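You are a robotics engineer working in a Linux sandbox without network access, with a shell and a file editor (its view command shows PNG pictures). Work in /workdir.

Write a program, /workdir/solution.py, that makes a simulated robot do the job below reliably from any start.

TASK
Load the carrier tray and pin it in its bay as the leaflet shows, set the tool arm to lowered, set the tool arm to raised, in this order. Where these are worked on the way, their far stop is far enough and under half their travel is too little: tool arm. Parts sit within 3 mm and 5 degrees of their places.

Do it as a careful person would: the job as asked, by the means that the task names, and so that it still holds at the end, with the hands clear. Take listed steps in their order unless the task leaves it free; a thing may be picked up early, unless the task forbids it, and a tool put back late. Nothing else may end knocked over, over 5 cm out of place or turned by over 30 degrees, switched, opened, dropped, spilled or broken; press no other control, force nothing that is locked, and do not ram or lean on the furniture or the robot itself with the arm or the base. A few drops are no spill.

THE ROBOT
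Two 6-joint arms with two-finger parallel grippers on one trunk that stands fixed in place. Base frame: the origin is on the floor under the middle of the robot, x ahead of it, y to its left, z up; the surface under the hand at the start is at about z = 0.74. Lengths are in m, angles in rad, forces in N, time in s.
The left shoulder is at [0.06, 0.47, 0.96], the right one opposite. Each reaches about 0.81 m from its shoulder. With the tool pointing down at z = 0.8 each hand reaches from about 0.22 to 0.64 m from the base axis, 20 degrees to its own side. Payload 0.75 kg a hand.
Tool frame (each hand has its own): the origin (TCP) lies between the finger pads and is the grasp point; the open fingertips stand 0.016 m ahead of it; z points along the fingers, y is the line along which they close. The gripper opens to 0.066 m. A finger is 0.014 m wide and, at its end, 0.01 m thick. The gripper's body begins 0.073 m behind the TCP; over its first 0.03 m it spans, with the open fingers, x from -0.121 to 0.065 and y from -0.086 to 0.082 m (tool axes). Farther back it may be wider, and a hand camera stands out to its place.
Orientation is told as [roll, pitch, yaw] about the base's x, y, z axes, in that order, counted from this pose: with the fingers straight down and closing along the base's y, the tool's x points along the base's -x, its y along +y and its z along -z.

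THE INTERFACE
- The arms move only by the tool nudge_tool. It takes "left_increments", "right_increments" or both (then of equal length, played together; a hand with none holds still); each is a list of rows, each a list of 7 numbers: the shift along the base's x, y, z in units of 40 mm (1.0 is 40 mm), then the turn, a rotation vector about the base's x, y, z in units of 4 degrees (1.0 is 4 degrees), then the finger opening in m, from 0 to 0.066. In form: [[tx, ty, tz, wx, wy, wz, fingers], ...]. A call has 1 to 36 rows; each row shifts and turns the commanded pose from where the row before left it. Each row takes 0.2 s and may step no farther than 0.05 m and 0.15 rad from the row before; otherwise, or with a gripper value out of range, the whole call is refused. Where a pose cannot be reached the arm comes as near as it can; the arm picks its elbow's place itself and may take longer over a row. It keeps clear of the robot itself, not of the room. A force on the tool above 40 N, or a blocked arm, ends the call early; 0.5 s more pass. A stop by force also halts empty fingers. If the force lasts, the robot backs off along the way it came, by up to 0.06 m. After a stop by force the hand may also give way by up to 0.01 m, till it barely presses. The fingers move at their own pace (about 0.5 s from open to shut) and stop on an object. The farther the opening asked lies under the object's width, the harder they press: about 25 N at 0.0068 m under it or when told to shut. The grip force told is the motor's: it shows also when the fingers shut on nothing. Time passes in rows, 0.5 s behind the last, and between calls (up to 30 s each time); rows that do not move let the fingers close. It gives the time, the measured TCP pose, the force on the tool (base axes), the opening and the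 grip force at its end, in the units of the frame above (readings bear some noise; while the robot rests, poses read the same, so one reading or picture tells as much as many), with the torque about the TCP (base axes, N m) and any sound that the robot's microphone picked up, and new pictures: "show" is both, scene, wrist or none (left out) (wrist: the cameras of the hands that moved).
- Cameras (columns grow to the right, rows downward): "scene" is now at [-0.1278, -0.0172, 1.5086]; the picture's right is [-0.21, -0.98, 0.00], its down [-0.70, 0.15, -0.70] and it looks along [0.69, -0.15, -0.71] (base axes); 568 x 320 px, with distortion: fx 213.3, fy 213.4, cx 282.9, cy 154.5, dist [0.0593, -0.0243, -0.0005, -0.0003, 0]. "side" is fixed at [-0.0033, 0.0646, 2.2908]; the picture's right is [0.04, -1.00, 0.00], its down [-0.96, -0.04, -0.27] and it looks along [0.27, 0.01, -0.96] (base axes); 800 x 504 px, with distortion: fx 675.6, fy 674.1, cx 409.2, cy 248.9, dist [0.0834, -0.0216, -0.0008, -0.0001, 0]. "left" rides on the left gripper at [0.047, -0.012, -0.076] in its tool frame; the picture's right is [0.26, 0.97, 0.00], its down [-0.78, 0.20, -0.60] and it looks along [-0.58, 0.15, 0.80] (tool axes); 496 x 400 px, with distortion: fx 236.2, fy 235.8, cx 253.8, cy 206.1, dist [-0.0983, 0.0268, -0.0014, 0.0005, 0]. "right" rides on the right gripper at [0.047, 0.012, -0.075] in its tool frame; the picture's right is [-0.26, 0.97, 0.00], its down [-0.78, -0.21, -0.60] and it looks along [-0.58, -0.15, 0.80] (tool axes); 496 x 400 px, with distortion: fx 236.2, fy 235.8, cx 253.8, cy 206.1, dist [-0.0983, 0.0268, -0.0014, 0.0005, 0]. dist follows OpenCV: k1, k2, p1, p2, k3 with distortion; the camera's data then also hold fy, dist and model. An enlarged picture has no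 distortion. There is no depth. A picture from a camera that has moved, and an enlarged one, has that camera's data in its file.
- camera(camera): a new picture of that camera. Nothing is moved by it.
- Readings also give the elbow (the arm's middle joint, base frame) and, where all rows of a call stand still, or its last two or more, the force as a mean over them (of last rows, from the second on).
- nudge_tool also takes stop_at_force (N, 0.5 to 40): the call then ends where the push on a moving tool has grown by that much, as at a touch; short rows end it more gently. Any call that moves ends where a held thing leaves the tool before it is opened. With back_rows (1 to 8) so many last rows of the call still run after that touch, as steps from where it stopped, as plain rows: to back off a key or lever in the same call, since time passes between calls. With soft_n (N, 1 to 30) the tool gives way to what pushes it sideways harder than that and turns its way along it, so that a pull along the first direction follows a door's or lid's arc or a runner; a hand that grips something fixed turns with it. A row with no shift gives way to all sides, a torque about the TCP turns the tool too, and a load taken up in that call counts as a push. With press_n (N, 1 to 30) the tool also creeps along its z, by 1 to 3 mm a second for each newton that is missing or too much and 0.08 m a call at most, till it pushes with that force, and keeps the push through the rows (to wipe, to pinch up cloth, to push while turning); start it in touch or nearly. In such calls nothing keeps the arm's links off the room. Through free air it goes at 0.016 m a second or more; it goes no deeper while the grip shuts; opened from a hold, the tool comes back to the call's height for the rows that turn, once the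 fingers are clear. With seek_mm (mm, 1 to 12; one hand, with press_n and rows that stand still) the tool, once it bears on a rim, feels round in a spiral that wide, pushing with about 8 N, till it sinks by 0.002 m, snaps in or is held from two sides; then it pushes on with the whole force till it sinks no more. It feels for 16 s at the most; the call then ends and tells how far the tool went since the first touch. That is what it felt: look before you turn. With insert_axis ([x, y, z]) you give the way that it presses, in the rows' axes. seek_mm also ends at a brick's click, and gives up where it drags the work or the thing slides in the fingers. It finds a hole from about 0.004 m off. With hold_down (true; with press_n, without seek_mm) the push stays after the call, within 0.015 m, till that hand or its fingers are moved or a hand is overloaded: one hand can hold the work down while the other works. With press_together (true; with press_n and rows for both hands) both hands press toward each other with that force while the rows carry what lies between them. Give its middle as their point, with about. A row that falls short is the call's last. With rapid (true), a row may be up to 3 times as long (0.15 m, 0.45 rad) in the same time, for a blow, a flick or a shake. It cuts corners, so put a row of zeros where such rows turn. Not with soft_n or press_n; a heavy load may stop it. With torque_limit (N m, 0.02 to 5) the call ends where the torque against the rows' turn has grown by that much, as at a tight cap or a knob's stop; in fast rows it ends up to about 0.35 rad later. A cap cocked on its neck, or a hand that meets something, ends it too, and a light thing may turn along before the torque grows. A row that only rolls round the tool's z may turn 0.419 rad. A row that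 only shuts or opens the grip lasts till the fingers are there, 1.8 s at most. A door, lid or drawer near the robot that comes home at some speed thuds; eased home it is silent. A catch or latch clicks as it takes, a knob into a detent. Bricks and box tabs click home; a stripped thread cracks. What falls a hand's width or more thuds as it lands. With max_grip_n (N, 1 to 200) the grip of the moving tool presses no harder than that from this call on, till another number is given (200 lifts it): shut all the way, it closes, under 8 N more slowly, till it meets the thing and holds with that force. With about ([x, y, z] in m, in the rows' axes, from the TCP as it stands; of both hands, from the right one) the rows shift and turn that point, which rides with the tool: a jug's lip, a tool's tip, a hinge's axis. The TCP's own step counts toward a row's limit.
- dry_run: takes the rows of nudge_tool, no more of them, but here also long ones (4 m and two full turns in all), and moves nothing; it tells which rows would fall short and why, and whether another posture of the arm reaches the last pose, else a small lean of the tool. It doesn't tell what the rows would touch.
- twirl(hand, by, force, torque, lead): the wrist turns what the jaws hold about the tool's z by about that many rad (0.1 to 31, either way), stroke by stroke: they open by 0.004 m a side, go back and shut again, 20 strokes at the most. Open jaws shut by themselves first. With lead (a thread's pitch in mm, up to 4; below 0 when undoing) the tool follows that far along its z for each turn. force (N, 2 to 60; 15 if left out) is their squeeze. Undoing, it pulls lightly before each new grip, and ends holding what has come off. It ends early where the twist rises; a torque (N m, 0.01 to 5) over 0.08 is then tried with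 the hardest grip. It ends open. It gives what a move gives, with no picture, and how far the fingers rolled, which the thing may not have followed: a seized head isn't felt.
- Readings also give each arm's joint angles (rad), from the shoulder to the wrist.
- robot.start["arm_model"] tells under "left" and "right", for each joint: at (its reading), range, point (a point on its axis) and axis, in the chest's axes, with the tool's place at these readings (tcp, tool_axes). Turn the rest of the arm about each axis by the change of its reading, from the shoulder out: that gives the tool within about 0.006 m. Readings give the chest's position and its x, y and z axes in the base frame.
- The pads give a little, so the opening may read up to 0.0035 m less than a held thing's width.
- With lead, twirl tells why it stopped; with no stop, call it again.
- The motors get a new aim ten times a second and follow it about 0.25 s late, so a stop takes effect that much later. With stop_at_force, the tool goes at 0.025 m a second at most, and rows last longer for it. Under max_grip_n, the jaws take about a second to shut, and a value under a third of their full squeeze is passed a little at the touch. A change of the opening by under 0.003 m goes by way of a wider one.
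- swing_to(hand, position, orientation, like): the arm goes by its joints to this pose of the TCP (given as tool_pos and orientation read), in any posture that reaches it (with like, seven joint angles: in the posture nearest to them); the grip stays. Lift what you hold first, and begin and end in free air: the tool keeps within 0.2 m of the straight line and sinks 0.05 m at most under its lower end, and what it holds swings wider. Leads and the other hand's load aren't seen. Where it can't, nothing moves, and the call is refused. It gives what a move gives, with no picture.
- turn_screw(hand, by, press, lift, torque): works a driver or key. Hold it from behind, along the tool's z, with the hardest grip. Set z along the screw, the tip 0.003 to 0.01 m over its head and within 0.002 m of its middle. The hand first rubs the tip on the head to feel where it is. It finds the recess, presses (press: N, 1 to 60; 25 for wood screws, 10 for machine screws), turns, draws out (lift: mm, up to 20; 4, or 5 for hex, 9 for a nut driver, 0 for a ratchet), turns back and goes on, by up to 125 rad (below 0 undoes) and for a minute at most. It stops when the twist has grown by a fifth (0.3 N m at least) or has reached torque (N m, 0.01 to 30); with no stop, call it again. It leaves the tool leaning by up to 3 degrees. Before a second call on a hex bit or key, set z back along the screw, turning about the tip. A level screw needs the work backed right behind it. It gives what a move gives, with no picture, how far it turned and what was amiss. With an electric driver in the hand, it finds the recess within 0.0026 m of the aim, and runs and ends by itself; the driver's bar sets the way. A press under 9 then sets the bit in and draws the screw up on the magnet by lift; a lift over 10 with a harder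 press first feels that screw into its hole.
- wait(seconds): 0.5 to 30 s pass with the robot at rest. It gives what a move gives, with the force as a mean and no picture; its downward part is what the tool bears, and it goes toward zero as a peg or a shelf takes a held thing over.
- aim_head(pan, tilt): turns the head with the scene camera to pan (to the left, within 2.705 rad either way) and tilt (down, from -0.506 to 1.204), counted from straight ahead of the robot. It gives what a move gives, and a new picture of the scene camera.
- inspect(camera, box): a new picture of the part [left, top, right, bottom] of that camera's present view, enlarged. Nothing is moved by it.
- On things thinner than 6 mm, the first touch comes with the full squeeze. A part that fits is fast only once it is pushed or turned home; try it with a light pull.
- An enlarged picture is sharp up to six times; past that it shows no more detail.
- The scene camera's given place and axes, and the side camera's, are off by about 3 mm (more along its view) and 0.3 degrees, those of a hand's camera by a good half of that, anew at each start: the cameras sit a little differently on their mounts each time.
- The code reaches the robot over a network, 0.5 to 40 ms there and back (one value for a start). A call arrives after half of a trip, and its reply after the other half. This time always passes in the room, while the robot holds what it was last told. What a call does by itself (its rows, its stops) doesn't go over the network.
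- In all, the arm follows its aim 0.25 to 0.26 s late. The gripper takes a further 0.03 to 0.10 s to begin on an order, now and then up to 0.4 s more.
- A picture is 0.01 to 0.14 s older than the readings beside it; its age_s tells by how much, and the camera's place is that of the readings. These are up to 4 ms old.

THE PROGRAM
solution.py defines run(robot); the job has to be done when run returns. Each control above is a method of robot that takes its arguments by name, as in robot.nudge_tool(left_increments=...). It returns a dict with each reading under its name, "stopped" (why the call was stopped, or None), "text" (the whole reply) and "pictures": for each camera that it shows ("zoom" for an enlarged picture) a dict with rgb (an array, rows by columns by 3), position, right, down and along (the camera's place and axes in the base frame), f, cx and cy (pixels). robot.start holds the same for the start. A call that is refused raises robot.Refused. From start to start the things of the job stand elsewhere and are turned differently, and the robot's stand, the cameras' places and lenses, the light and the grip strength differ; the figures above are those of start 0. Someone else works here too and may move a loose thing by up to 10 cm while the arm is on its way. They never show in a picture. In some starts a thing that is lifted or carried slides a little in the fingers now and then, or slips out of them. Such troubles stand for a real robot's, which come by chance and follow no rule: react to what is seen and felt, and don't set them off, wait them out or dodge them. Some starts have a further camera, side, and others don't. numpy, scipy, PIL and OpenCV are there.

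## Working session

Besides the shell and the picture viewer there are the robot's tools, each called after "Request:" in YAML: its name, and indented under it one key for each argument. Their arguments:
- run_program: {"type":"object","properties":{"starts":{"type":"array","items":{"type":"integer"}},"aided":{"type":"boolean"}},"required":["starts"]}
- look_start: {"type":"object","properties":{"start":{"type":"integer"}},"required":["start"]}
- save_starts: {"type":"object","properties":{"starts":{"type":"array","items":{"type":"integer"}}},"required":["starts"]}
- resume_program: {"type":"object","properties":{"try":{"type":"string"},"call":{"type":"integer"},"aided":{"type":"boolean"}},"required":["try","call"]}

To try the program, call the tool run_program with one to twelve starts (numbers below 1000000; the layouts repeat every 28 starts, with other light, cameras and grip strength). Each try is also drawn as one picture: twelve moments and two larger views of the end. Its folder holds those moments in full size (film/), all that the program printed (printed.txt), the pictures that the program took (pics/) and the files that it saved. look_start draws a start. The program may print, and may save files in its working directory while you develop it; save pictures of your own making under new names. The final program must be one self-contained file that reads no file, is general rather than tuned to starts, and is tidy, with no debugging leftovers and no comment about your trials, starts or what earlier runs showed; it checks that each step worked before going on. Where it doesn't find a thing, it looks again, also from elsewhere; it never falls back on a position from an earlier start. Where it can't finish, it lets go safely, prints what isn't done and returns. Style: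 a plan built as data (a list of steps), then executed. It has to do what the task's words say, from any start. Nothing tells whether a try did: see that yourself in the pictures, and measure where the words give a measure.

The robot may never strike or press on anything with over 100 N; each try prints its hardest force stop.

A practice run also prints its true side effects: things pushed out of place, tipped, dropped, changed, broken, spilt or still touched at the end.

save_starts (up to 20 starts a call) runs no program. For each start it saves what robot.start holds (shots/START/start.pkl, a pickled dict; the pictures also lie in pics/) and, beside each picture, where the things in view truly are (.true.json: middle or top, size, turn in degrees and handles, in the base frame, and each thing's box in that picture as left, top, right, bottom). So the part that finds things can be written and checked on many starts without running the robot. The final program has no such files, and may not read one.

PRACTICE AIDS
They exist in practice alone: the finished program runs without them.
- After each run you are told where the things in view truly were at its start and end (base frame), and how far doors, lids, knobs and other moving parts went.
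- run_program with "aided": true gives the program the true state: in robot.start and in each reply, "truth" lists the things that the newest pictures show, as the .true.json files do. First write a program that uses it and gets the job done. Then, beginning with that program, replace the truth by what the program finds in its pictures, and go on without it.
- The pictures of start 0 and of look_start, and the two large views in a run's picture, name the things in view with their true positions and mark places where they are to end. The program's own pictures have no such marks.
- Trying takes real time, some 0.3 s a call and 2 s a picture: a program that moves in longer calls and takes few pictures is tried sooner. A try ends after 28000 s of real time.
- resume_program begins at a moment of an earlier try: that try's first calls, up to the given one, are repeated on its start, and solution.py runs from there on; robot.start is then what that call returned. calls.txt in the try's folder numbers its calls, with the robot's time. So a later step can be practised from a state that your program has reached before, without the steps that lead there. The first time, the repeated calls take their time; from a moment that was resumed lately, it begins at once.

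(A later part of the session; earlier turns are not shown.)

```bash
cd /workdir; cat src/e_room.py
```

```text
# ---------------------------------------------------------------- the things, and room to move among them

BENCH = 0.74
BENCH_FRONT = -0.3                              # along the bay's y
PLATE = 0.010                                   # the bay's plate over the bench
TRAY_TOP, TONGUE, SEAT, PIN_SEAT = 0.024, 0.010, 0.012, -0.007      # heights over the tray's foot
BITE = 0.016                                    # from the tool's origin to its fingertips
STAND_OFF = 0.055                               # a grasp is looked at from this far back


def blocks(*spans):
    """Boxes from rows of (x0, x1, y0, y1, z0, z1) in mm, each as a frame and half its sizes."""
    return [(pose(span.mean(1)), (span[:, 1] - span[:, 0]) / 2) for span in np.reshape(spans, (-1, 3, 2)) * MM]


def placed(frame, boxes):
    return [(frame @ centre, half) for centre, half in boxes]


def solids_of(boxes):
    return [Solid(corners(-half, half)).at(centre) for centre, half in boxes]


def clearance(boxes, centres, radii):
    """The least distance between the boxes and each set of balls."""
    frames, halves = np.array([inverse(centre) for centre, _ in boxes], np.float32), np.array([half for _, half in boxes], np.float32)
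    flat, beyond = centres.reshape(-1, 3).astype(np.float32), 0
    for axis in range(3):
        beyond = beyond + np.maximum(np.abs(flat @ frames[:, axis, :3].T + frames[:, axis, 3]) - halves[:, axis], 0) ** 2
    return (np.sqrt(beyond.min(1)).reshape(centres.shape[:-1]) - radii).min(-1)


@dataclass(eq=False)
class Grasp:
    frame: np.ndarray       # the tool's pose in the thing's frame
    width: float            # the thing's width between the fingers
    opening: float
    cost: float
    fine: bool = False      # whether it is fit for putting the thing in its final place
    retreat: np.ndarray = None      # the way off the thing, in its frame; straight back along the fingers if not given

    def back(self, share=1.0):
        """The tool's pose in the thing's frame, so far along the way off it."""
        return pose(share * (-STAND_OFF * self.frame[:3, 2] if self.retreat is None else self.retreat)) @ self.frame


def grasp_at(centre, closing, tilt, bite):
    """Fingertips so far past a point, closing along this heading; a positive tilt leans the hand to its camera's side."""
    return (pose(np.array(centre) * MM) @ spin(EZ, (closing - 90) * DEG) @ pose(rotation=POINTING_DOWN)
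            @ spin(EY, -tilt * DEG) @ shift(z=bite * MM - BITE))


def both_ways(*angles):
    return sorted({sign * angle for angle in angles for sign in (1, -1)})


def coil_grasps():
    """By the ring's faces, by its edges, by the ends of the bar and by its sides. Tilts past 60 degrees serve a lying coil."""
    for closing, tilt, bite in itertools.product((0, 180), both_ways(0, 15, 30, 45, 55, 65, 85, 105), (9, 4, 1)):
        yield Grasp(grasp_at((19.6, 0, 53.5), closing, tilt, bite), 0.0065, 0.022,
                    min(abs(tilt - 5), 60) / 30 + (9 - bite) / 4, bite == 9 and -15 <= tilt <= 30)
    for closing, tilt in itertools.product((90, 270), both_ways(0, 15, 30, 45, 55, 65)):
        yield Grasp(grasp_at((19.6, 0, 53.5), closing, tilt, 7), 0.017, 0.034, 1.5 + abs(tilt - 5) / 30)
    for closing, tilt in itertools.product((0, 180), both_ways(20, 30, 40, 50, 60, 85, 100)):
        yield Grasp(grasp_at((0, 0, 6), closing, tilt, 1 if abs(tilt) > 60 else -1), 0.046, 0.06, 3.5)
    for side, end, tilt in itertools.product((1, -1), (1, -1), (30, 40, 50, 60)):
        if end < 0 or tilt > 30:
            yield Grasp(grasp_at((13 * end, 0, 7), 180 - 90 * side, -side * end * tilt, 0), 0.0076, 0.022, 3.0)


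def pin_grasps():
    for closing, tilt in itertools.product(range(0, 360, 30), both_ways(0, 15, 30, 45)):
        yield Grasp(grasp_at((0, 0, 31), closing, tilt, 8), 0.02, 0.036, abs(tilt - 25) / 25, tilt >= 15)
    for closing, tilt in itertools.product((0, 180), both_ways(45, 55, 70, 90, 110)):
        yield Grasp(grasp_at((0, 0, 30), closing, tilt, 3), 0.02, 0.036, 1.5, tilt in (45, 55))


def knob_grasps():
    for closing, tilt in itertools.product((90, 270), both_ways(0, 10, 20, 30, 40)):
        yield Grasp(grasp_at((0, -96.6, 23), closing, tilt, 9), 0.028, 0.046, abs(tilt) / 20, True)


def sliding_grasps():
    """Grasps of the knob that can be left without rising into the tool arm's head."""
    for grasp, side in itertools.product(knob_grasps(), (1, -1)):
        if side * grasp.frame[0, 2] < 0.01:
            yield replace(grasp, retreat=np.array([0.04 * side, 0, 0.01]))
    for closing, tilt in itertools.product((0, 180), (0, -10, -20, -30)):
        yield Grasp(grasp_at((0, -96.6, 25), closing, tilt, 7), 0.016, 0.036, 0.5, True, np.array([0, -0.04, 0.02]))


def handle_grasps():
    for (centre, along), tilt, yaw, flip in itertools.product((((169.5, 0, 198), 90), ((140, -28.6, 198), 0)),
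                                                              range(-90, 91, 15), (0, 20, -20, 40, -40), (0, np.pi)):
        frame = grasp_at(centre, along + 90, 0, 16) @ spin(EX, tilt * DEG) @ spin(EY, yaw * DEG) @ spin(EZ, flip)
        yield Grasp(frame @ shift(z=0.002), 0.0136, 0.036, abs(yaw) / 25 + (90 - abs(tilt)) / 90, True)


@dataclass(eq=False)
class Kind:
    name: str
    shape: Shape            # for measuring
    sketch: Shape           # fewer points, for searching
    boxes: list             # what it fills
    balls: list = ()        # (x, y, z, radius) in mm: what it fills while it is carried
    grasps: list = ()
    marks: list = ()        # points that tell whether it is in its place; the first lies in its most striking part
    rests: list = ()        # the ways in which it can stand or lie on a level surface, each in all its headings
    colour: int = ANY       # of that part


def resting(mark, height, angle, step=6):
    """A thing that is tipped by an angle and raised by a height, in all headings round one of its points."""
    rest = shift(z=height * MM) @ spin(EX, angle * DEG)
    return spin(EZ, np.arange(0, 360, step) * DEG) @ pose(carry(rest, mark) * (-1, -1, 0)) @ rest


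COIL_BALLS = [(x, 0, z, 7) for x in (-18, -6, 6, 18) for z in (7, 20, 35)] + [(19.6, 0, 56, 11)]
COIL_MARKS = np.array([(19.6, 0, 52.5), (-23, 0, 0), (23, 0, 0)]) * MM
RING = np.array([(19.6, y, z) for y in (-5.5, 5.5) for z in (47.5, 52.5, 57.5)] + [(19.6, y, 62) for y in (-3.9, 0, 3.9)]) * MM
COILS = {colour: Kind(f"{name} coil", coil_shape(colour, 2), coil_shape(colour, 5),
                      blocks((16, 23, -9, 9, 38, 67), (-23, 23, -4, 4, 0, 41)), COIL_BALLS, list(coil_grasps()), COIL_MARKS,
                      [resting(COIL_MARKS[0], *way) for way in ((0, 0), (3.8, 85), (3.8, -85))], colour)
         for colour, name in ((RED, "red"), (DARK, "black"), (BLUE, "blue"))}
PIN_MARKS = np.array([(0, 0, 31), (0, 0, 0)]) * MM
PIN = Kind("pin", pin_shape(1.5), pin_shape(3), blocks((-10, 10, -10, 10, 17, 41), (-4, 4, -4, 4, 0, 17)),
           [(0, 0, 5, 5), (0, 0, 24, 12), (0, 0, 34, 12)], list(pin_grasps()), PIN_MARKS,
           [resting(PIN_MARKS[0], 0, 0, 360), resting(PIN_MARKS[0], 10, 90)], RED)
TRAY = Kind("tray", tray_shape(3.5), tray_shape(14),
            blocks((-8, 8, -111, -82, 10, 36), (-98, 98, -46, 46, 0, 24), (-18, 18, -160, -46, 0, 10)),
            [(x, y, 12, 12) for x in np.linspace(-88, 88, 9) for y in (-36, -12, 12, 36)]
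            + [(x, y, 9, 9) for x in (-10, 10) for y in range(-152, -50, 20)], list(knob_grasps()),
            np.array([(0, -141.2, 0), (-98, 46, 0), (98, 46, 0)]) * MM)
HEAD = Kind("tool arm", head_shape(4), head_shape(10),
            blocks((102, 177, -36, 36, 191, 205), (-72, 102, -36, 36, 182, 203), (-68, 68, -28, 28, 166, 182), (-37, 37, -26, 26, 203, 229)),
            grasps=list(handle_grasps()))
BAY = Kind("bay", bay_shape(5), bay_shape(14),
           blocks((-119, 119, -248, 62, 0, 10), (-113, -99, -80, 58, 10, 23), (99, 113, -80, 58, 10, 23), (-113, 113, 47, 58, 10, 23),
                  (-68, 68, 62, 160, 0, 18), (-207, -158, -233, -200, 0, 16)))
TOWER = blocks((-40, 40, 85, 130, 0, 370), (-46, 46, -40, 130, 298, 370), (-72, -46, -36, 36, 298, 370), (-22, 32, -22, 30, 203, 495))
RACK = Kind("rack", rack_shape(4), rack_shape(12), blocks((-70, 70, -68, 68, 0, 21)))
LEAFLET = Kind("leaflet", leaflet_shape(8), leaflet_shape(20), blocks((-212, 212, -3, 308, -70, 3)))
SURROUNDINGS = blocks((-75, 1500, -1500, 1500, 500, 740), (-300, 165, -600, 600, 500, 840), (-300, 60, -300, 300, 840, 1700),
                      (-30, 150, 380, 560, 840, 1010), (-30, 150, -560, -380, 840, 1010))
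UNSURVEYED = blocks((0, 900, -900, 900, 740, 820))
BACK_OF_BENCH = blocks((-900, 900, 260, 900, 0, 700), (290, 900, 140, 260, 0, 130))


@dataclass(eq=False)
class Thing:
    kind: Kind
    frame: np.ndarray
    score: float = 1.0
    checked: bool = False       # whether a hand's camera has seen it

    @property
    def boxes(self):
        return placed(self.frame, self.kind.boxes)

    @property
    def corners(self):
        return np.vstack([carry(centre, corners(-half, half)) for centre, half in self.boxes])

    @property
    def mark(self):
        return carry(self.frame, self.kind.marks[0])

    @property
    def doubtful(self):
        return not self.checked and (self.score < 0.72 or lean(self.frame) > 0.3)

    def off(self, frame):
        """How far it lies from this pose."""
        return np.linalg.norm(carry(self.frame, self.kind.marks) - carry(frame, self.kind.marks), axis=1).max()

    @property
    def middle(self):
        return carry(self.frame, self.kind.shape.middle)


def carried(balls, frame):
    balls = np.array(balls, float) * MM
    return np.c_[carry(frame, balls[:, :3]), balls[:, 3]]


def strain(joints):
    """How awkward postures are; infinite for those out of range."""
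    room = np.minimum(joints - LOWEST, HIGHEST - joints)
    costs = (np.maximum(1 - room / (0.3, 0.2, 0.4, 0.2, 0.35, 0.2), 0) ** 2).sum(-1) + 0.15 * np.abs(joints[..., 3])
    return np.where((room > 0).all(-1), costs, np.inf)


def efforts(arms, frames, grasps, lift, boxes=None):
    """What it costs each arm to take or leave a thing at each pose by each grasp; infinite where it can't be done."""
    tools = np.asarray(frames)[:, None, None] @ np.array([[grasp.back(share) for share in (0, 0.5, 1, 0)] for grasp in grasps])
    tools[:, :, -1, 2, 3] += lift
    table = []
    for arm in arms:
        joints = arm.solve(tools)
        costs = np.where(np.ptp(joints, axis=-2).max(-1) < 0.9, strain(joints).max(-1), np.inf)
        able = np.isfinite(costs)
        if boxes and able.any():
            openings = np.array([[grasp.opening] for grasp in grasps])[np.nonzero(able)[1]]
            gaps = clearance(boxes, *arm.balls(joints[able], openings)).min(-1)
            costs[able] += np.where(gaps > 0.0012, np.maximum(0.012 - gaps, 0) / 0.005, np.inf)
        table.append(costs + [grasp.cost / 2 for grasp in grasps])
    return np.array(table)


class Router:
    """Finds ways through the air for an arm with what it carries."""

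    def __init__(self, arm, boxes, opening, extra=()):
        self.arm, self.boxes, self.opening, self.extra = arm, boxes, opening, extra

    def gaps(self, path):
        return clearance(self.boxes, *self.arm.balls(np.asarray(path), self.opening, self.extra))

    def cost(self, path, least):
        """A way's length, plus a charge for passing low or near things; infinite if it comes nearer than the least."""
        steps = np.linalg.norm(np.diff(path, axis=0) * LEVERS, axis=1)
        if not steps.max() < 0.05:
            return np.inf
        centres, radii = self.arm.balls(path, self.opening, self.extra)
        gaps, height = clearance(self.boxes, centres, radii), (centres[..., 2] - radii).min(-1) - BENCH
        charge = 30 * np.maximum(1 - gaps / 0.03, 0) ** 2 + 4 * np.clip((0.095 - height) / 0.02, 0, 1)
        return np.inf if gaps.min() < least else steps @ (1 + charge[1:])

    def retreats(self, joints):
        tool = self.arm.frames(joints)[1]
        moves = [(0, 0, 0.04), (0, 0, 0.09), (0, 0, 0.16), (-0.07, 0, 0.015), (-0.08, 0, 0.08), (-0.16, 0, 0.08), (0, 0.08, 0.03),
                 (0, -0.08, 0.03), (-0.1, 0.12 * self.arm.side, 0.14), -0.06 * tool[:3, 2], -0.13 * tool[:3, 2]]
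        return [joints] + [other for other in self.arm.solve(pose(np.array(moves)) @ tool) if np.abs(other - joints).max() < 1.2]

    def by_joints(self, start, goal):
        """The cheapest way of a few legs, each straight in the joints, or None."""
        def length(a, b):
            return np.linalg.norm((b - a) * LEVERS)

        def leg(a, b):
            return np.linspace(a, b, int(length(a, b) / 0.007) + 2)

        def leg_cost(a, b):
            key = a.tobytes() + b.tobytes()
            if key not in known:
                known[key] = self.cost(leg(a, b), least)
            return known[key]

        if np.isnan([start, goal]).any():
            return None
        known, least = {}, min(0.004, self.gaps([start, goal]).min() - 0.001)
        hub = postures(self.arm.side, pose((0.27, 0.26 * self.arm.side, 0.98), POINTING_DOWN))
        hub[5] = (start[5] + goal[5]) / 2
        ways = [[start, a, *middle, b, goal] for a in self.retreats(start) for b in self.retreats(goal) for middle in ([], [hub])]
        bounds = [leg_cost(*way[:2]) + sum(map(length, way[1:-2], way[2:-1])) + leg_cost(*way[-2:]) for way in ways]
        best, lowest = None, np.inf
        for k in np.argsort(bounds)[:80]:
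            if bounds[k] + 0.1 < lowest:
                cost = sum(map(leg_cost, ways[k], ways[k][1:]))
                best, lowest = (ways[k], cost) if cost < lowest else (best, lowest)
        return best and np.vstack([leg(a, b) for a, b in zip(best, best[1:])])

    def level(self, start, goal, hold):
        """The cheapest way that keeps the load level and at one height between two of its poses, or None."""
        def way(middle, angle, share):
            stops = np.array([(*start[:2, 3], 0), (*middle, share * angle), (*goal[:2, 3], angle)])
            steps = np.vstack([np.linspace(a, b, int(np.linalg.norm((b - a) * (1, 1, 0.2)) / 0.006) + 2) for a, b in zip(stops, stops[1:])])
            frames = pose(np.c_[steps[:, :2], np.full(len(steps), goal[2, 3])]) @ spin(EZ, heading(start) + steps[:, 2])
            return self.arm.solve(frames @ inverse(hold))

        short = heading(inverse(start) @ goal)
        middles = [start[:2, 3], goal[:2, 3], *((start[:2, 3] + goal[:2, 3]) / 2 + grid((-0.12, 0.13), (-0.12, 0.13), 0.08)[:, :2])]
        ways = [way(*choice) for choice in itertools.product(middles, (short, short - np.copysign(2 * np.pi, short)), (0, 0.5, 1))]
        costs = [self.cost(path, 0.003) if np.isfinite(strain(path)).all() else np.inf for path in ways]
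        return ways[np.argmin(costs)] if np.isfinite(min(costs)) else None

    def paced(self, path, fastest):
        """Picks a posture for each row, closer together near things and near the ends."""
        run = np.r_[0, np.linalg.norm(np.diff(path, axis=0) * LEVERS, axis=1).cumsum()]
        pace = np.minimum(0.008 + 0.5 * self.gaps(path).clip(0), 0.008 + 0.5 * np.minimum(run, run[-1] - run)).clip(0, fastest)
        rows = np.r_[0, (np.diff(run) / pace[1:]).cumsum()]
        marks = np.linspace(0, rows[-1], int(rows[-1]) + 2)[1:]
        return np.array([np.interp(marks, rows, column) for column in path.T]).T
```

```bash
cd /workdir; cat src/f_know.py
```

```text
# ---------------------------------------------------------------- what is known of the room

LEVEL = (0.02, 0.02, 0.003, 0.02, 0.02, 0.2)        # slack of a thing that stands on a known surface
FREE = (0.03, 0.03, 0.03, 0.15, 0.15, 0.15)
NEAR = (0.004, 0.004, 0.004, 0.05, 0.05, 0.08)
STANDING, LYING = (0.01, 0.01, 0.004, 0.03, 0.03, 0.2), (0.01, 0.01, 0.006, 0.2, 0.2, 0.2)
SOCKETED = (0.002, 0.002, 0.005, 0.08, 0.08, 0.05)
BROAD, NARROW = (10, 8, 6, 4, 3, 2, 2), (5, 3, 2, 2)
HEAD_ERRORS = np.r_[[0.004] * 3, [0.006] * 3]
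ARM_ERRORS = np.r_[0.025, 0.02, 0.02, [0.055] * 3, [0.008] * 3, [0.002] * 3, [0.0035] * 3]
RING_MARKS = [(x, y) for y in (195.6, 138.7) for x in (-119.0, -43.5, 32.2)]    # on the leaflet, pocket by pocket
HOLE = shift(y=-0.1412)


def colour_at(view, points):
    layers = np.median(view.sample(view.layers, points), axis=0)
    return RED if layers[RED] > 0.2 else BLUE if layers[BLUE] > 0.25 else DARK


def seat(pocket, turned=False):
    """A coil's pose in a pocket, in the tray's frame."""
    return shift(*np.array(POCKETS[pocket]) * MM, SEAT) @ spin(EZ, np.pi * turned)


@dataclass
class Sighting:
    """A landmark as one of the cameras saw it."""
    eye: object
    state: np.ndarray       # what the camera's pose is reckoned from
    thing: Thing
    seen: np.ndarray        # the landmark's pose in the camera's frame
    weights: np.ndarray

    def misfit(self, errors, frame):
        expected, middle = inverse(self.eye.camera(self.state, errors)) @ frame, self.thing.kind.shape.middle
        return self.weights @ np.r_[carry(expected, middle) - carry(self.seen, middle), turn_of(expected @ inverse(self.seen))]


class Room:
    def __init__(self, robot):
        self.head, self.arms = Head(robot), [Arm(robot, "left"), Arm(robot, "right")]
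        self.bay = self.rack = self.leaflet = self.tool_arm = self.tray = None
        self.parts = []         # the coils and the pin
        self.order = []         # for each pocket, the kind of coil and its pose in the tray's frame
        self.voids = []         # places where a part was looked for in vain
        self.sightings, self.surveys = [], 0

    def things(self, without):
        return [thing for thing in (self.bay, self.rack, self.leaflet, self.tool_arm, self.tray, *self.parts)
                if thing and thing not in without]

    def boxes(self, *without):
        """All that an arm has to keep clear of."""
        fixed = SURROUNDINGS + placed(self.bay.frame, TOWER + BACK_OF_BENCH) + ([] if self.surveys else UNSURVEYED)
        return fixed + [box for thing in self.things(without) for box in thing.boxes]

    def screens(self, *without):
        """All that may hide something from a camera. The bay's plate lies under the things and is left out."""
        solids = [solid.at(thing.frame) for thing in self.things(without)
                  for solid in thing.kind.shape.solids[thing is self.bay:]]
        return solids + (solids_of(placed(self.bay.frame, TOWER)) if self.bay else [])

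    def on_surface(self, spots):
        """The spots, each set on top of what lies there: the bench, the bay's plate, the rack or the tray."""
        spots = np.c_[spots[:, :2], np.full(len(spots), BENCH)]
        for centre, half in (self.bay.boxes[0], self.rack.boxes[0], self.tray.boxes[1]):
            inside = (np.abs(carry(inverse(centre), spots)[:, :2]) < half[:2]).all(1)
            spots[inside, 2] = centre[2, 3] + half[2]
        return spots

    def sunk(self, kind, frame):
        """Whether a part in this pose would reach into what it ought to rest on."""
        feet = carry(frame, 0.6 * kind.marks[1:])
        return (self.on_surface(feet) - feet)[:, 2].max() > 0.006

    def riders(self):
        """The parts that are in the tray."""
        return [part for part in self.parts if clearance(self.tray.boxes[1:2], part.frame[None, :3, 3], 0) < 0.002]

    def move_tray(self, frame):
        for part in self.riders():
            part.frame = frame @ inverse(self.tray.frame) @ part.frame
        self.tray.frame = frame

    # -- the cameras' errors

    def note(self, eye, state, thing, match):
        camera = eye.camera(state, eye.errors)
        axes = np.kron(np.eye(2), camera[:3, :3].T)
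        doubt = 4 * axes @ match.doubt @ axes.T + np.diag(np.repeat([0.0006, 0.0035], 3) ** 2)
        self.sightings.append(Sighting(eye, state, thing, inverse(camera) @ match.frame, np.linalg.inv(np.linalg.cholesky(doubt))))

    def adjust(self):
        """Finds the errors of the arms and cameras, and the landmarks' places, that best explain all sightings."""
        eyes, landmarks = [self.head, *self.arms], list(dict.fromkeys(sighting.thing for sighting in self.sightings))
        scales = np.r_[HEAD_ERRORS, ARM_ERRORS, ARM_ERRORS, np.tile([0.05, 0.05, 0.2], len(landmarks))]

        def unpack(values):
            *errors, moves = np.split(values * scales, (6, 21, 36))
            return dict(zip(eyes, errors)), {thing: thing.frame @ shift(x, y) @ spin(EZ, angle)
                                             for thing, (x, y, angle) in zip(landmarks, moves.reshape(-1, 3))}

        def misfits(values):
            errors, frames = unpack(values)
            return np.concatenate([values] + [each.misfit(errors[each.eye], frames[each.thing]) for each in self.sightings])

        start = np.r_[np.concatenate([eye.errors for eye in eyes]), np.zeros(3 * len(landmarks))] / scales
        errors, frames = unpack(least_squares(misfits, start, loss="soft_l1", f_scale=2.5, ftol=1e-3, max_nfev=12).x)
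        for eye in eyes:
            eye.errors = errors[eye]
        for thing in landmarks:
            thing.frame = frames[thing]

    # -- large things, by the scene camera

    def locate(self, kind, attitudes, spots):
        """Searches the overview for a thing and measures it in an enlarged picture. None if it isn't seen."""
        overview = self.head.overview
        frames = overview.search(kind.sketch, attitudes, spots, 1.0, 6, 0.03)
        for rough in sorted((overview.fit(kind.sketch, frame, LEVEL, (3, 2, 2)) for frame in frames), key=lambda m: -m.score)[:3]:
            thing = Thing(kind, rough.frame)
            view = self.head.look(thing.middle + 1.15 * (thing.corners - thing.middle)).among(self.screens(self.tray, *self.parts))
            match = view.fit(kind.shape, rough.frame, LEVEL, BROAD[2:])
            if match.score > 0.55 and match.seen > 0.5:
                thing.frame = match.frame
                return thing, view
        return None, None

    def landmark(self, kind, attitudes, spots):
        thing, view = self.locate(kind, attitudes, spots)
        if thing:
            self.note(self.head, self.head.told, thing, view.fit(kind.shape, thing.frame, FREE, NARROW))
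            thing.frame = levelled(thing.frame, BENCH)
        return thing

    def find_fixtures(self):
        self.bay = self.bay or self.landmark(BAY, spin(EZ, np.arange(-110, -69, 5) * DEG), grid((0.35, 0.75), (-0.35, 0.35), 0.005, BENCH))
        if not self.bay:
            raise Trouble("the bay isn't in sight")
        self.rack = self.rack or self.landmark(RACK, spin(EZ, heading(self.bay.frame) + np.arange(-10, 11, 5) * DEG),
                                               grid((0.22, 0.7), (-0.6, 0.6), 0.004, BENCH))
        self.tool_arm = Thing(HEAD, self.bay.frame)
        if not self.rack:
            raise Trouble("the rack isn't in sight")

    def read_leaflet(self):
        attitudes = spin(EZ, np.arange(-126, -53, 4) * DEG) @ spin(EX, 60 * DEG)
        self.leaflet, view = self.locate(LEAFLET, attitudes, grid((0.45, 0.85), (-0.65, 0.65), 0.006, BENCH))
        if not self.leaflet:
            raise Trouble("the leaflet isn't in sight")

        def patch(x, y):
            return carry(self.leaflet.frame, np.array([(x + a, y + b, 0) for a in (-3, 0, 3) for b in (-14, -12, 12, 14)]) * MM)

        order = []
        for pocket, (x, y) in enumerate(RING_MARKS):
            ends = [patch(x, y), patch(x - 49, y)]
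            lights = [np.median(view.sample(view.layers[..., BRIGHT], end)) for end in ends]
            if abs(lights[0] - lights[1]) < 0.2:
                raise Trouble("a ring on the leaflet can't be made out")
            turned = lights[1] < lights[0]
            order.append((COILS[colour_at(view, ends[int(turned)])], seat(pocket, turned)))
        self.order = order

    def find_tray(self):
        spots = grid((0.2, 0.72), (-0.6, 0.7), 0.007, BENCH + 0.003)
        overview = self.head.overview
        cream = cv2.dilate(overview.stands_out(CREAM, 61), np.ones((5, 5)))
        tray, view = self.locate(TRAY, spin(EZ, np.arange(0, 360, 6) * DEG), spots[overview.sample(cream, spots + TRAY_TOP * EZ) > 0.12])
        if not tray:
            raise Trouble("the tray isn't in sight")
        on_plate = clearance(self.bay.boxes[:1], carry(tray.frame, [[(0, -0.02, 0)]]), 0)[0] < 0.002
        level = BENCH + PLATE * on_plate
        frame = view.fit(TRAY.shape, tray.frame, LEVEL, BROAD[2:], prior=levelled(tray.frame, level)).frame
        self.tray = self.tray or Thing(TRAY, frame)
        self.move_tray(levelled(frame, level))
        return view

    # -- coils and pin

    @staticmethod
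    def identify(view, kind, frame, slack):
        """Fits a part near this pose. A coil counts for nothing if its ring has another colour."""
        match = view.fit(kind.sketch, frame, slack, (5, 4, 3))
        if match.score > 0.4:
            match = view.fit(kind.shape, match.frame, slack, (3, 2, 2), prior=frame)
        right = kind is PIN or colour_at(view, carry(match.frame, RING)) == kind.colour
        askew = np.linalg.norm(match.frame[2, :3] - frame[2, :3])
        return Thing(kind, match.frame, right * match.score * min(1.0, match.seen / 0.45) - 0.3 * max(askew - 0.05, 0))

    def candidates(self, view, spots):
        """All that looks like a coil or the pin, over these spots or in the tray's pockets."""
        spots, found = self.on_surface(spots), []
        spots = spots[view.holds(view.project(spots), -20)]
        if not len(spots):
            return found
        view = view.among(self.screens(*self.parts))
        scale = view.focal[0] / np.linalg.norm(np.median(spots, axis=0) - view.frame[:3, 3]) * MM       # pixels a mm
        for kind in (*COILS.values(), PIN):
            striking = cv2.dilate(view.stands_out(kind.colour, int(35 * scale) | 1), np.ones((int(4 * scale) | 1,) * 2))
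            for attitudes in kind.rests:
                likely = spots[view.sample(striking, spots + carry(attitudes[0], kind.marks[0])) > 0.3]
                slack = STANDING if lean(attitudes[0]) < 0.1 else LYING
                frames = view.search(kind.sketch, attitudes, likely, 1.7 * scale, 10 if kind.colour == DARK else 5, 0.012)
                found += [self.identify(view, kind, frame, slack) for frame in frames if not self.sunk(kind, frame)]
        sockets = [(kind, seat(pocket, turned)) for kind in COILS.values() for pocket in range(len(POCKETS)) for turned in (False, True)]
        for kind, local in sockets + [(PIN, HOLE @ shift(z=PIN_SEAT))]:
            frame = self.tray.frame @ local
            if np.linalg.norm((spots - carry(frame, kind.marks[0]))[:, :2], axis=1).min() < 0.005:
                found.append(self.identify(view, kind, frame, SOCKETED))
        return found

    def lacking(self, parts):
        """The kinds of part that the job needs beyond these."""
        needed = [kind for kind, _ in self.order] + [PIN]
        known = [part.kind for part in parts] + [arm.load.kind for arm in self.arms if arm.load]
        return [kind for kind in dict.fromkeys(needed) if known.count(kind) < needed.count(kind)]

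    def adopt(self, found, eye, kept=()):
        """Takes the best finds for the parts, leaving out those that merely read the same edges in another way."""
        def merit(part):
            voids = sum(np.linalg.norm(part.middle - void) < 0.012 for void in self.voids)
            return part.score + 0.1 * (lean(part.frame) < 0.3) + 0.2 * part.checked - 0.1 * voids * part.doubtful

        self.parts = list(kept)
        for part in sorted(found, key=merit, reverse=True):
            if merit(part) < 0.55 or (part.kind not in self.lacking(self.parts) and part.score < 0.8):
                continue
            points = carry(part.frame, part.kind.sketch.outline(carry(inverse(part.frame), eye))[0])
            solids = solids_of([(centre, half + 0.0015) for other in self.parts for centre, half in other.boxes])
            if hidden(solids, eye + 1.3 * (points - eye), eye).mean() < 0.45:
                self.parts.append(part)

    def survey(self, pan=0.0):
        """Finds the tray and the parts with the scene camera. The arms have to be out of its way."""
        self.head.aim(pan)
        self.find_tray()
        spots = grid((0.18, 0.74), (-0.66, 0.62), 0.0025, BENCH)
        local = carry(inverse(self.bay.frame), spots)
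        spots = spots[(local[:, 1] > BENCH_FRONT) & (local[:, 1] < 0.16)]
        tiles = np.floor((spots[:, :2] - spots[:, :2].min(0)) / (0.24, 0.33))
        found = []
        for tile in np.unique(tiles, axis=0):
            within = spots[(tiles == tile).all(1)]
            low, high = within.min(0) - (0.03, 0.03, 0), within.max(0) + (0.03, 0.03, 0.06)
            view = self.head.look(corners(low, high))
            found += self.candidates(view, within)
            for part in self.parts:
                if part.checked and np.linalg.norm((within - part.mark)[:, :2], axis=1).min() < 0.002:
                    match = view.among(self.screens(part)).fit(part.kind.shape, part.frame, NEAR, NARROW)
                    if match.seen < 0.25 or (match.score > 0.55 and part.off(match.frame) < 0.006):
                        found.append(part)
        self.adopt(found, view.frame[:3, 3])
        self.surveys += 1

    def revise(self, view, point, radius, sought=None):
        """Takes the parts round a point from a picture of a hand's camera. Of the old ones only the sought one is given up."""
        spots = point + grid((-radius, radius), (-radius, radius), 0.0025)
        found = [part for part in self.candidates(view, spots[np.linalg.norm(spots - point, axis=1) < radius]) if part.score > 0.58]
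        for part in found:
            part.checked = True
        inside = [part for part in self.parts if np.linalg.norm((part.mark - point)[:2]) < radius]
        self.adopt(found, view.frame[:3, 3], [part for part in self.parts if part not in inside])
        for part in inside:
            if part is not sought and part.kind in self.lacking(self.parts) and all(
                    np.linalg.norm(other.middle - part.middle) > 0.02 for other in self.parts):
                self.parts.append(part)

    # -- places to be

    def viewpoints(self, arm, point, distances):
        """The postures from which an arm's camera has a clear sight of a point."""
        attitudes = np.array([spin(EZ, yaw * DEG) @ pose(rotation=POINTING_DOWN) @ spin(EY, tilt * DEG) @ spin(EX, roll * DEG)
                              for yaw in range(0, 360, 30) for tilt in (-15, 5, 25, 45) for roll in (-25, 0, 25)])
        joints = arm.solve(np.vstack([pose(point) @ attitudes @ pose(-carry(arm.mount, (0, -0.12 * far, far))) for far in distances]))
        joints = joints[strain(joints) < 0.8]
        joints = joints[clearance(self.boxes(), *arm.balls(joints, WIDE)) > 0.015]
        eyes, solids = arm.camera(joints, arm.errors)[:, :3, 3], solids_of(placed(self.bay.frame, TOWER) + self.tool_arm.boxes + self.leaflet.boxes)
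        return joints[~hidden(solids, eyes, point)]

    def free_places(self, thing, avoid):
        """Poses on the bench or the bay's plate where there is room for a thing: upright, or lying if it lies now."""
        spots = self.on_surface(carry(self.bay.frame, grid((-0.48, 0.49), (-0.25, 0.0), 0.04)))
        attitudes = [spin(EZ, np.arange(0, 360, 30) * DEG)]
        attitudes += [rest[::5] for rest in thing.kind.rests[1:] if rest[0, 2, :3] @ thing.frame[2, :3] > 0.8]
        spots = spots[spots[:, 2] < BENCH + 1.5 * PLATE]
        frames, levels = (pose(spots)[:, None] @ np.vstack(attitudes)).reshape(-1, 4, 4), spots[:, 2:].repeat(sum(map(len, attitudes)), 0)
        balls = carried(thing.kind.balls, np.eye(4))
        centres = balls[:, :3] @ frames[:, :3, :3].swapaxes(1, 2) + frames[:, None, :3, 3]
        free = clearance(self.boxes(thing, *self.riders()) + list(avoid), centres + 0.016 * EZ, balls[:, 3]) > 0.009
        for aside in corners((-0.022, -0.022), (0.022, 0.022)):
            probes = centres.reshape(-1, 3) + (*aside, 0)
            level = self.on_surface(probes)[:, 2] - 10 * (carry(inverse(self.bay.frame), probes)[:, 1] < BENCH_FRONT)
            free &= (np.abs(level.reshape(len(frames), -1) - levels) < 0.003).all(1)
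        others = [box for part in self.parts if part is not thing for box in part.boxes]
        return frames[free & (clearance(others, centres, balls[:, 3]) > 0.025 if others else True)]
```

```bash
cd /workdir; sed -n 1,330p src/g_job.py
```

```text
# ---------------------------------------------------------------- the job

LIFT, HOVER = 0.02, 0.045           # how far a thing is raised when taken, and from how high it is put in its place
TRAY_HEIGHT = BENCH + 0.026         # of the tray's foot while it is carried
ENTRY = shift(y=-0.135, z=PLATE)    # the tray on the plate before the guides, in the bay's frame
HOME = shift(z=PLATE)
CORRIDOR = blocks((-135, 135, -330, 60, 0, 60))
STROKE = 0.08                       # of the tool arm
IN_HAND = (0.003, 0.001, 0.003, 0.04, 0.15, 0.04)       # slack of a held thing, in the tool's axes
ON_BENCH = (0.005, 0.005, 0.002, 0.008, 0.008, 0.04)


@dataclass
class Hop:
    """One way to move a thing: to its place, or to a resting place on the way there."""
    cost: float
    thing: Thing
    arm: Arm
    grasp: Grasp
    goal: np.ndarray
    final: bool


@dataclass
class Step:
    name: str
    act: Callable
    done: Callable
    tries: int = 9


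class Job:
    def __init__(self, robot):
        self.room = Room(robot)
        self.arms = self.room.arms
        self.achieved = set()       # steps that leave no trace in the room's state

    # -- moving an arm

    def router(self, arm, opening, load=None, hold=None):
        extra, riders = [], self.room.riders() if load is self.room.tray else []
        for thing in [load] + riders if load else []:
            extra.append(carried(thing.kind.balls, hold @ inverse(load.frame) @ thing.frame))
        return Router(arm, self.room.boxes(load, *riders), opening, np.vstack(extra) if extra else ())

    def travel(self, arm, joints, opening=None):
        """Takes an arm through the air to a posture, once the other one is out of the way."""
        for other in self.arms:
            if other is not arm and np.abs(other.joints - other.parked).max() > 0.15:
                self.route(other, other.parked)
        self.route(arm, joints, opening)

    def route(self, arm, joints, opening=None):
        router = self.router(arm, max(arm.gap, opening or 0), arm.load, arm.hold)
        path = router.by_joints(arm.joints, joints)
        if path is None:
            raise Trouble(f"there is no clear way for the {arm.name} arm")
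        arm.opening = opening or arm.opening
        arm.follow(router.paced(path, 0.035 if arm.load else 0.05))

    def withdraw(self):
        for arm in self.arms:
            if np.abs(arm.joints - arm.parked).max() > 0.15:
                self.route(arm, arm.parked)

    # -- getting to know the room

    def clear_view(self):
        for arm in self.arms:
            arm.swing(arm.parked)
        self.achieved.add("clear view")

    def pan(self):
        """The head looks ahead at first, and to either side when it has to look again."""
        self.looks = getattr(self, "looks", 0)
        return (0.0, 0.3, -0.3)[self.looks % 3]

    def find_bay(self):
        self.room.head.aim(self.pan())
        self.room.find_fixtures()

    def read_leaflet(self):
        self.room.read_leaflet()

    def calibrate(self, arm):
        """Looks at landmarks from several postures, to learn how far the arm's readings are off."""
        room = self.room
        self.withdraw()
        room.sightings = [each for each in room.sightings if each.eye is not arm]
        view = room.find_tray()
        near = min((room.tray, room.rack), key=lambda thing: np.linalg.norm(thing.middle - SHOULDER * (1, arm.side, 1)))
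        if near is room.tray:
            near = replace(near)        # the tray may be moved later; its sightings stay with this place
            room.note(room.head, room.head.told, near, view.fit(TRAY.shape, near.frame, FREE, NARROW))
        visited, count = [arm.parked], 0
        for thing in (near, near, near, room.bay, near, near, room.bay, near, near, near):
            options = room.viewpoints(arm, thing.middle, (0.24, 0.3))
            if count == 7 or not len(options):
                continue
            novelty = np.linalg.norm((options[:, None] - np.array(visited)) * (1.5, 1, 1, 1, 1, 0.5), axis=2).min(1)
            visited.append(options[np.argmax(novelty - strain(options) if count else -strain(options))])
            self.travel(arm, visited[-1], WIDE)
            view = arm.look().among(room.screens(thing, room.tray if thing.kind is TRAY else thing))
            match = self.seek(view, thing, 0.07 if count < 2 else 0.03, FREE)
            if match.score > 0.55 and match.seen > 0.4:
                room.note(arm, arm.joints, thing, match)
                room.adjust()
                count += 1
                arm.margin = 0.04 / 2 ** count
        misfits = [np.linalg.norm(each.misfit(arm.errors, each.thing.frame)) for each in room.sightings if each.eye is arm]
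        if count < 5 or sorted(misfits)[-2] > 6:
            raise Trouble(f"the {arm.name} hand's pictures don't agree with each other")
        arm.margin = 0.0
        self.achieved.add(arm.name)

    @staticmethod
    def seek(view, thing, radius, slack):
        """Finds a large thing in a hand's picture, up to so far from where it is expected."""
        spots = thing.frame[:3, 3] + grid((-radius, radius), (-radius, radius), 0.003)
        attitudes = spin(EZ, heading(thing.frame) + np.arange(-9, 10, 3) * DEG)
        frames = [thing.frame] + view.search(thing.kind.sketch, attitudes, spots, 2.5, 4, 0.01)
        return max((view.fit(thing.kind.shape, frame, slack, BROAD) for frame in frames), key=lambda match: match.score * match.seen ** 0.3)

    def overlook(self, point, radius, sought=None):
        """Looks at the parts round a point from above, with the nearer hand that can."""
        for arm in sorted(self.arms, key=lambda arm: -arm.side * point[1]):
            options = self.room.viewpoints(arm, point, (0.22, 0.27))
            if len(options) and not arm.load:
                steepness = -arm.camera(options, arm.errors)[:, 2, 2]
                self.travel(arm, options[np.argmax(steepness - strain(options))], WIDE)
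                return self.room.revise(arm.look(point + corners((-radius - 0.03,) * 3, (radius + 0.03,) * 3)), point, radius, sought)

    def survey(self):
        self.withdraw()
        self.room.survey(self.pan())
        self.achieved.add("survey")

    def search(self):
        """Looks closer at doubtful parts, and with the hands' cameras all over the bench for missing ones."""
        room = self.room
        for part in [part for part in self.loose() if part.doubtful]:
            self.overlook(part.middle, 0.06, part)
            if not any(other.checked and other.kind is part.kind and np.linalg.norm(other.middle - part.middle) < 0.05 for other in room.parts):
                room.voids.append(part.middle)
            room.parts = [other for other in room.parts if other is not part]
        for x, y in itertools.product((0, 0.2, -0.2, 0.4, -0.4), (0.02, -0.19)):
            if room.lacking(room.parts):
                self.overlook(carry(room.bay.frame, (x, y, 0.02)), 0.15)
        if room.lacking(room.parts):
            raise Trouble(f"a {room.lacking(room.parts)[0].name} isn't in sight")

    # -- what is in its place

    def occupant(self, kind, local):
        frame = self.room.tray.frame @ local
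        return next((part for part in self.room.parts if part.kind is kind and part.off(frame) < 0.003), None)

    def seated(self):
        return [coil for coil in itertools.starmap(self.occupant, self.room.order) if coil]

    def pinned(self):
        return self.occupant(PIN, HOLE @ shift(z=PIN_SEAT))

    def loose(self):
        placed_parts = self.seated() + [self.pinned()]
        return [part for part in self.room.parts if part not in placed_parts]

    def tray_in_bay(self):
        return inverse(self.room.bay.frame) @ self.room.tray.frame

    def tray_before_bay(self):
        local = self.tray_in_bay()
        return abs(local[0, 3]) < 0.012 and -0.15 < local[1, 3] < 0.005 and abs(heading(local)) < 8 * DEG

    def tray_home(self):
        return self.room.tray.off(self.room.bay.frame @ HOME @ shift(z=self.tray_in_bay()[2, 3] - PLATE)) < 0.003

    def in_the_way(self):
        corridor = placed(self.room.bay.frame, CORRIDOR)
        return [part for part in self.loose() if clearance(corridor, part.corners[None], 0)[0] < 0.001]

    # -- planning how to move a thing

    def direct_hops(self, thing, goals):
        grasps = [grasp for grasp in thing.kind.grasps if grasp.fine]
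        boxes = self.router(self.arms[0], 0, thing, np.eye(4)).boxes
        costs = efforts(self.arms, [thing.frame], grasps, LIFT, boxes) + efforts(self.arms, goals, grasps, HOVER, boxes)
        return [Hop(costs[a, k, g], thing, self.arms[a], grasps[g], goals[k], True) for a, k, g in np.argwhere(np.isfinite(costs))]

    def relay_hops(self, thing, goals, avoid=()):
        """Ways to a resting place from which the thing is easier to bring to one of the goals."""
        def onward(costs, places):
            fine = costs + [0 if grasp.fine else np.inf for grasp in grasps]
            far = np.linalg.norm(places[:, :3, 3] - goals[0][:3, 3], axis=1)
            raising = costs + [0 if lean(grasp.frame) > 120 * DEG else np.inf for grasp in grasps]
            return np.min([(fine + give).min((0, 2)), 10 + 20 * far + fine.min((0, 2)), 12 + 20 * far + raising.min((0, 2))], axis=0)

        grasps, places = thing.kind.grasps, self.room.free_places(thing, avoid)
        boxes = self.router(self.arms[0], 0, thing, np.eye(4)).boxes
        take = efforts(self.arms, [thing.frame], grasps, LIFT, boxes)
        if not len(places) or not np.isfinite(take).any():
            return []
        useful = sorted({*np.argsort(take[:, 0], 1)[:, :14].ravel(), *(k for k, grasp in enumerate(grasps) if grasp.fine or abs(lean(grasp.frame) / DEG - 130) < 6)})
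        grasps, take = [grasps[k] for k in useful], take[..., useful]
        give = efforts(self.arms, goals, grasps, HOVER, boxes).min(1, keepdims=True)
        rough = efforts(self.arms, places, grasps, LIFT)
        places = places[np.argsort((take + rough).min((0, 2)) + onward(rough, places))[:60]]
        rest = efforts(self.arms, places, grasps, LIFT, boxes)
        moved = np.linalg.norm(places[:, :3, 3] - thing.frame[:3, 3], axis=1)
        costs = take + rest + (3 + onward(rest, places) + moved)[:, None]
        return [Hop(costs[a, k, g], thing, self.arms[a], grasps[g], places[k], False) for a, k, g in np.argwhere(np.isfinite(costs))]

    def open_hop(self, hops):
        """The cheapest of the hops for which there is a way to the thing and on with it, or None."""
        failed = []
        for hop in sorted(hops, key=lambda hop: hop.cost):
            arm, grasp, thing = hop.arm, hop.grasp, hop.thing
            if len(failed) > 10 or failed.count((arm, grasp, thing)) > 1:
                continue
            loaded, hold = self.router(arm, grasp.width, thing, inverse(grasp.frame)), inverse(grasp.frame)
            if thing is self.room.tray:
                way = loaded.level(thing.frame, levelled(hop.goal, TRAY_HEIGHT), hold)
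            else:
                way = loaded.by_joints(*arm.solve(np.array([shift(z=LIFT) @ thing.frame, shift(z=HOVER if hop.final else LIFT) @ hop.goal]) @ grasp.frame))
            if way is not None and self.router(arm, grasp.opening).by_joints(
                    arm.joints, arm.solve(thing.frame @ grasp.back())) is not None:
                return hop
            failed.append((arm, grasp, thing))
        return None

    def choose(self, errands, avoid=()):
        """The best hop for any of these things, each with its goals."""
        direct = [hop for thing, goals in errands for hop in self.direct_hops(thing, goals)]
        hop = self.open_hop([hop for hop in direct if hop.cost < 4.5])
        for thing, goals in errands:
            hop = hop or self.open_hop([hop for hop in direct if hop.thing is thing] + self.relay_hops(thing, goals, avoid))
        if not hop:
            raise Trouble(f"there is no way to get at the {errands[0][0].kind.name}")
        return hop

    # -- taking and leaving

    def measure(self, view, arm, thing, slack=NEAR):
        view = view.among(self.room.screens(thing))
        rough = view.fit(thing.kind.shape, thing.frame, slack, BROAD).frame
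        match = view.settle(thing.kind.shape, [thing.frame, rough], slack, arm.tool[:3, :3])
        if match.score < 0.5:
            raise Trouble(f"the {thing.kind.name} isn't where it was")
        return match.frame

    def measure_tray(self, view, arm):
        tray = self.room.tray
        held = [solid.at(arm.tool @ arm.hold) for solid in arm.load.kind.shape.solids] if arm.load else []
        level = BENCH + PLATE * (tray.frame[2, 3] > BENCH + PLATE / 2)
        match = view.among(held + self.room.screens(tray)).fit(TRAY.shape, tray.frame, ON_BENCH, BROAD, prior=levelled(tray.frame, level))
        if match.score < 0.55:
            raise Trouble("the tray isn't where it was")
        self.room.move_tray(match.frame)

    def measure_hold(self, view, arm, grasp):
        """Finds how the load sits in the fingers, which it may have slid in."""
        if abs(arm.gap - grasp.width) > 0.0045:
            raise Trouble(f"the {arm.load.kind.name} is no longer held as it was")
        slips = [shift(z=0.01 + sunk) @ spin(EY, angle * DEG) @ shift(z=-0.01) for sunk in (0, 0.004) for angle in (0, *both_ways(3, 7, 12, 17, 23, 30))]
        match = view.among(self.room.screens(arm.load)).settle(arm.load.kind.shape, arm.tool @ slips @ arm.hold, IN_HAND, arm.tool[:3, :3])
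        if match.score < 0.45:
            raise Trouble(f"the {arm.load.kind.name} can't be made out in the fingers")
        arm.hold = inverse(arm.tool) @ match.frame

    @staticmethod
    def close_in(arm, start, goal):
        arm.go(start, goal, pace=0.005)
        arm.approach(goal, 0.005 * unit((goal - start)[:3, 3]), [(0, 0, 0.01)], 0.0014)

    def take(self, hop):
        """Grips a thing after two looks at it. Gives False if it was found so far off that a new plan is needed."""
        room, arm, grasp, thing = self.room, hop.arm, hop.grasp, hop.thing
        self.travel(arm, arm.solve(thing.frame @ grasp.back()), grasp.opening)
        view, expected = arm.look(), thing.frame
        if thing is room.tray:
            self.measure_tray(view, arm)
        else:
            room.revise(view, thing.mark, 0.03, thing)
            finds = [part for part in room.parts if part.kind is thing.kind and part.checked and np.linalg.norm(part.middle - thing.middle) < 0.05]
            if not finds:
                room.voids.append(thing.middle)
                raise Trouble(f"the {thing.kind.name} isn't where it was")
            hop.thing = thing = min(finds, key=lambda part: part.off(expected))
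        boxes = self.router(arm, 0, thing, np.eye(4)).boxes
        if thing.off(expected) > 0.02 or not np.isfinite(efforts([arm], [thing.frame], [grasp], LIFT, boxes)).all():
            return False
        arm.go(thing.frame @ grasp.back(), thing.frame @ grasp.back(0.5))
        if thing is room.tray:
            self.measure_tray(arm.look(), arm)
        else:
            thing.frame = self.measure(arm.look(thing.middle + 1.3 * (thing.corners - thing.middle)), arm, thing)
        self.close_in(arm, thing.frame @ grasp.back(0.5), thing.frame @ grasp.frame)
        arm.grip(0.0, 0.0)
        if abs(arm.gap - grasp.width) > 0.0045:
            self.let_go(arm, grasp)
            raise Trouble(f"the fingers didn't close on the {thing.kind.name}")
        arm.load, arm.grasp, arm.hold = thing, grasp, inverse(arm.tool) @ thing.frame
        room.parts = [part for part in room.parts if part is not thing]
        return True

    def let_go(self, arm, grasp):
        """Opens the fingers and backs off."""
        thing, frame = arm.load, arm.tool @ arm.hold if arm.load else None
        arm.load = None
        arm.grip(grasp.opening, grasp.opening)
        if thing is self.room.tray:
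            self.room.move_tray(frame)
        elif thing and thing is not self.room.tool_arm:
            thing.frame = frame
            self.room.parts.append(thing)
        arm.go(arm.tool @ inverse(grasp.frame) @ grasp.back(), pace=0.007)

    def set_down(self, arm, grasp, goal):
        """Stands the load on a surface that it hangs over."""
        self.measure_hold(arm.look(), arm, grasp)
        thing = arm.load
        self.close_in(arm, *(shift(z=height) @ goal @ inverse(arm.hold) for height in (0.012, 0.005)))
        arm.go(shift(z=goal[2, 3] - 0.0015 - (arm.tool @ arm.hold)[2, 3]) @ arm.tool, pace=0.002, learn=0)
        self.let_go(arm, grasp)
        if thing is self.room.tray:
            self.room.move_tray(levelled(thing.frame, goal[2, 3]))
            self.measure_tray(arm.look(), arm)
        else:
```

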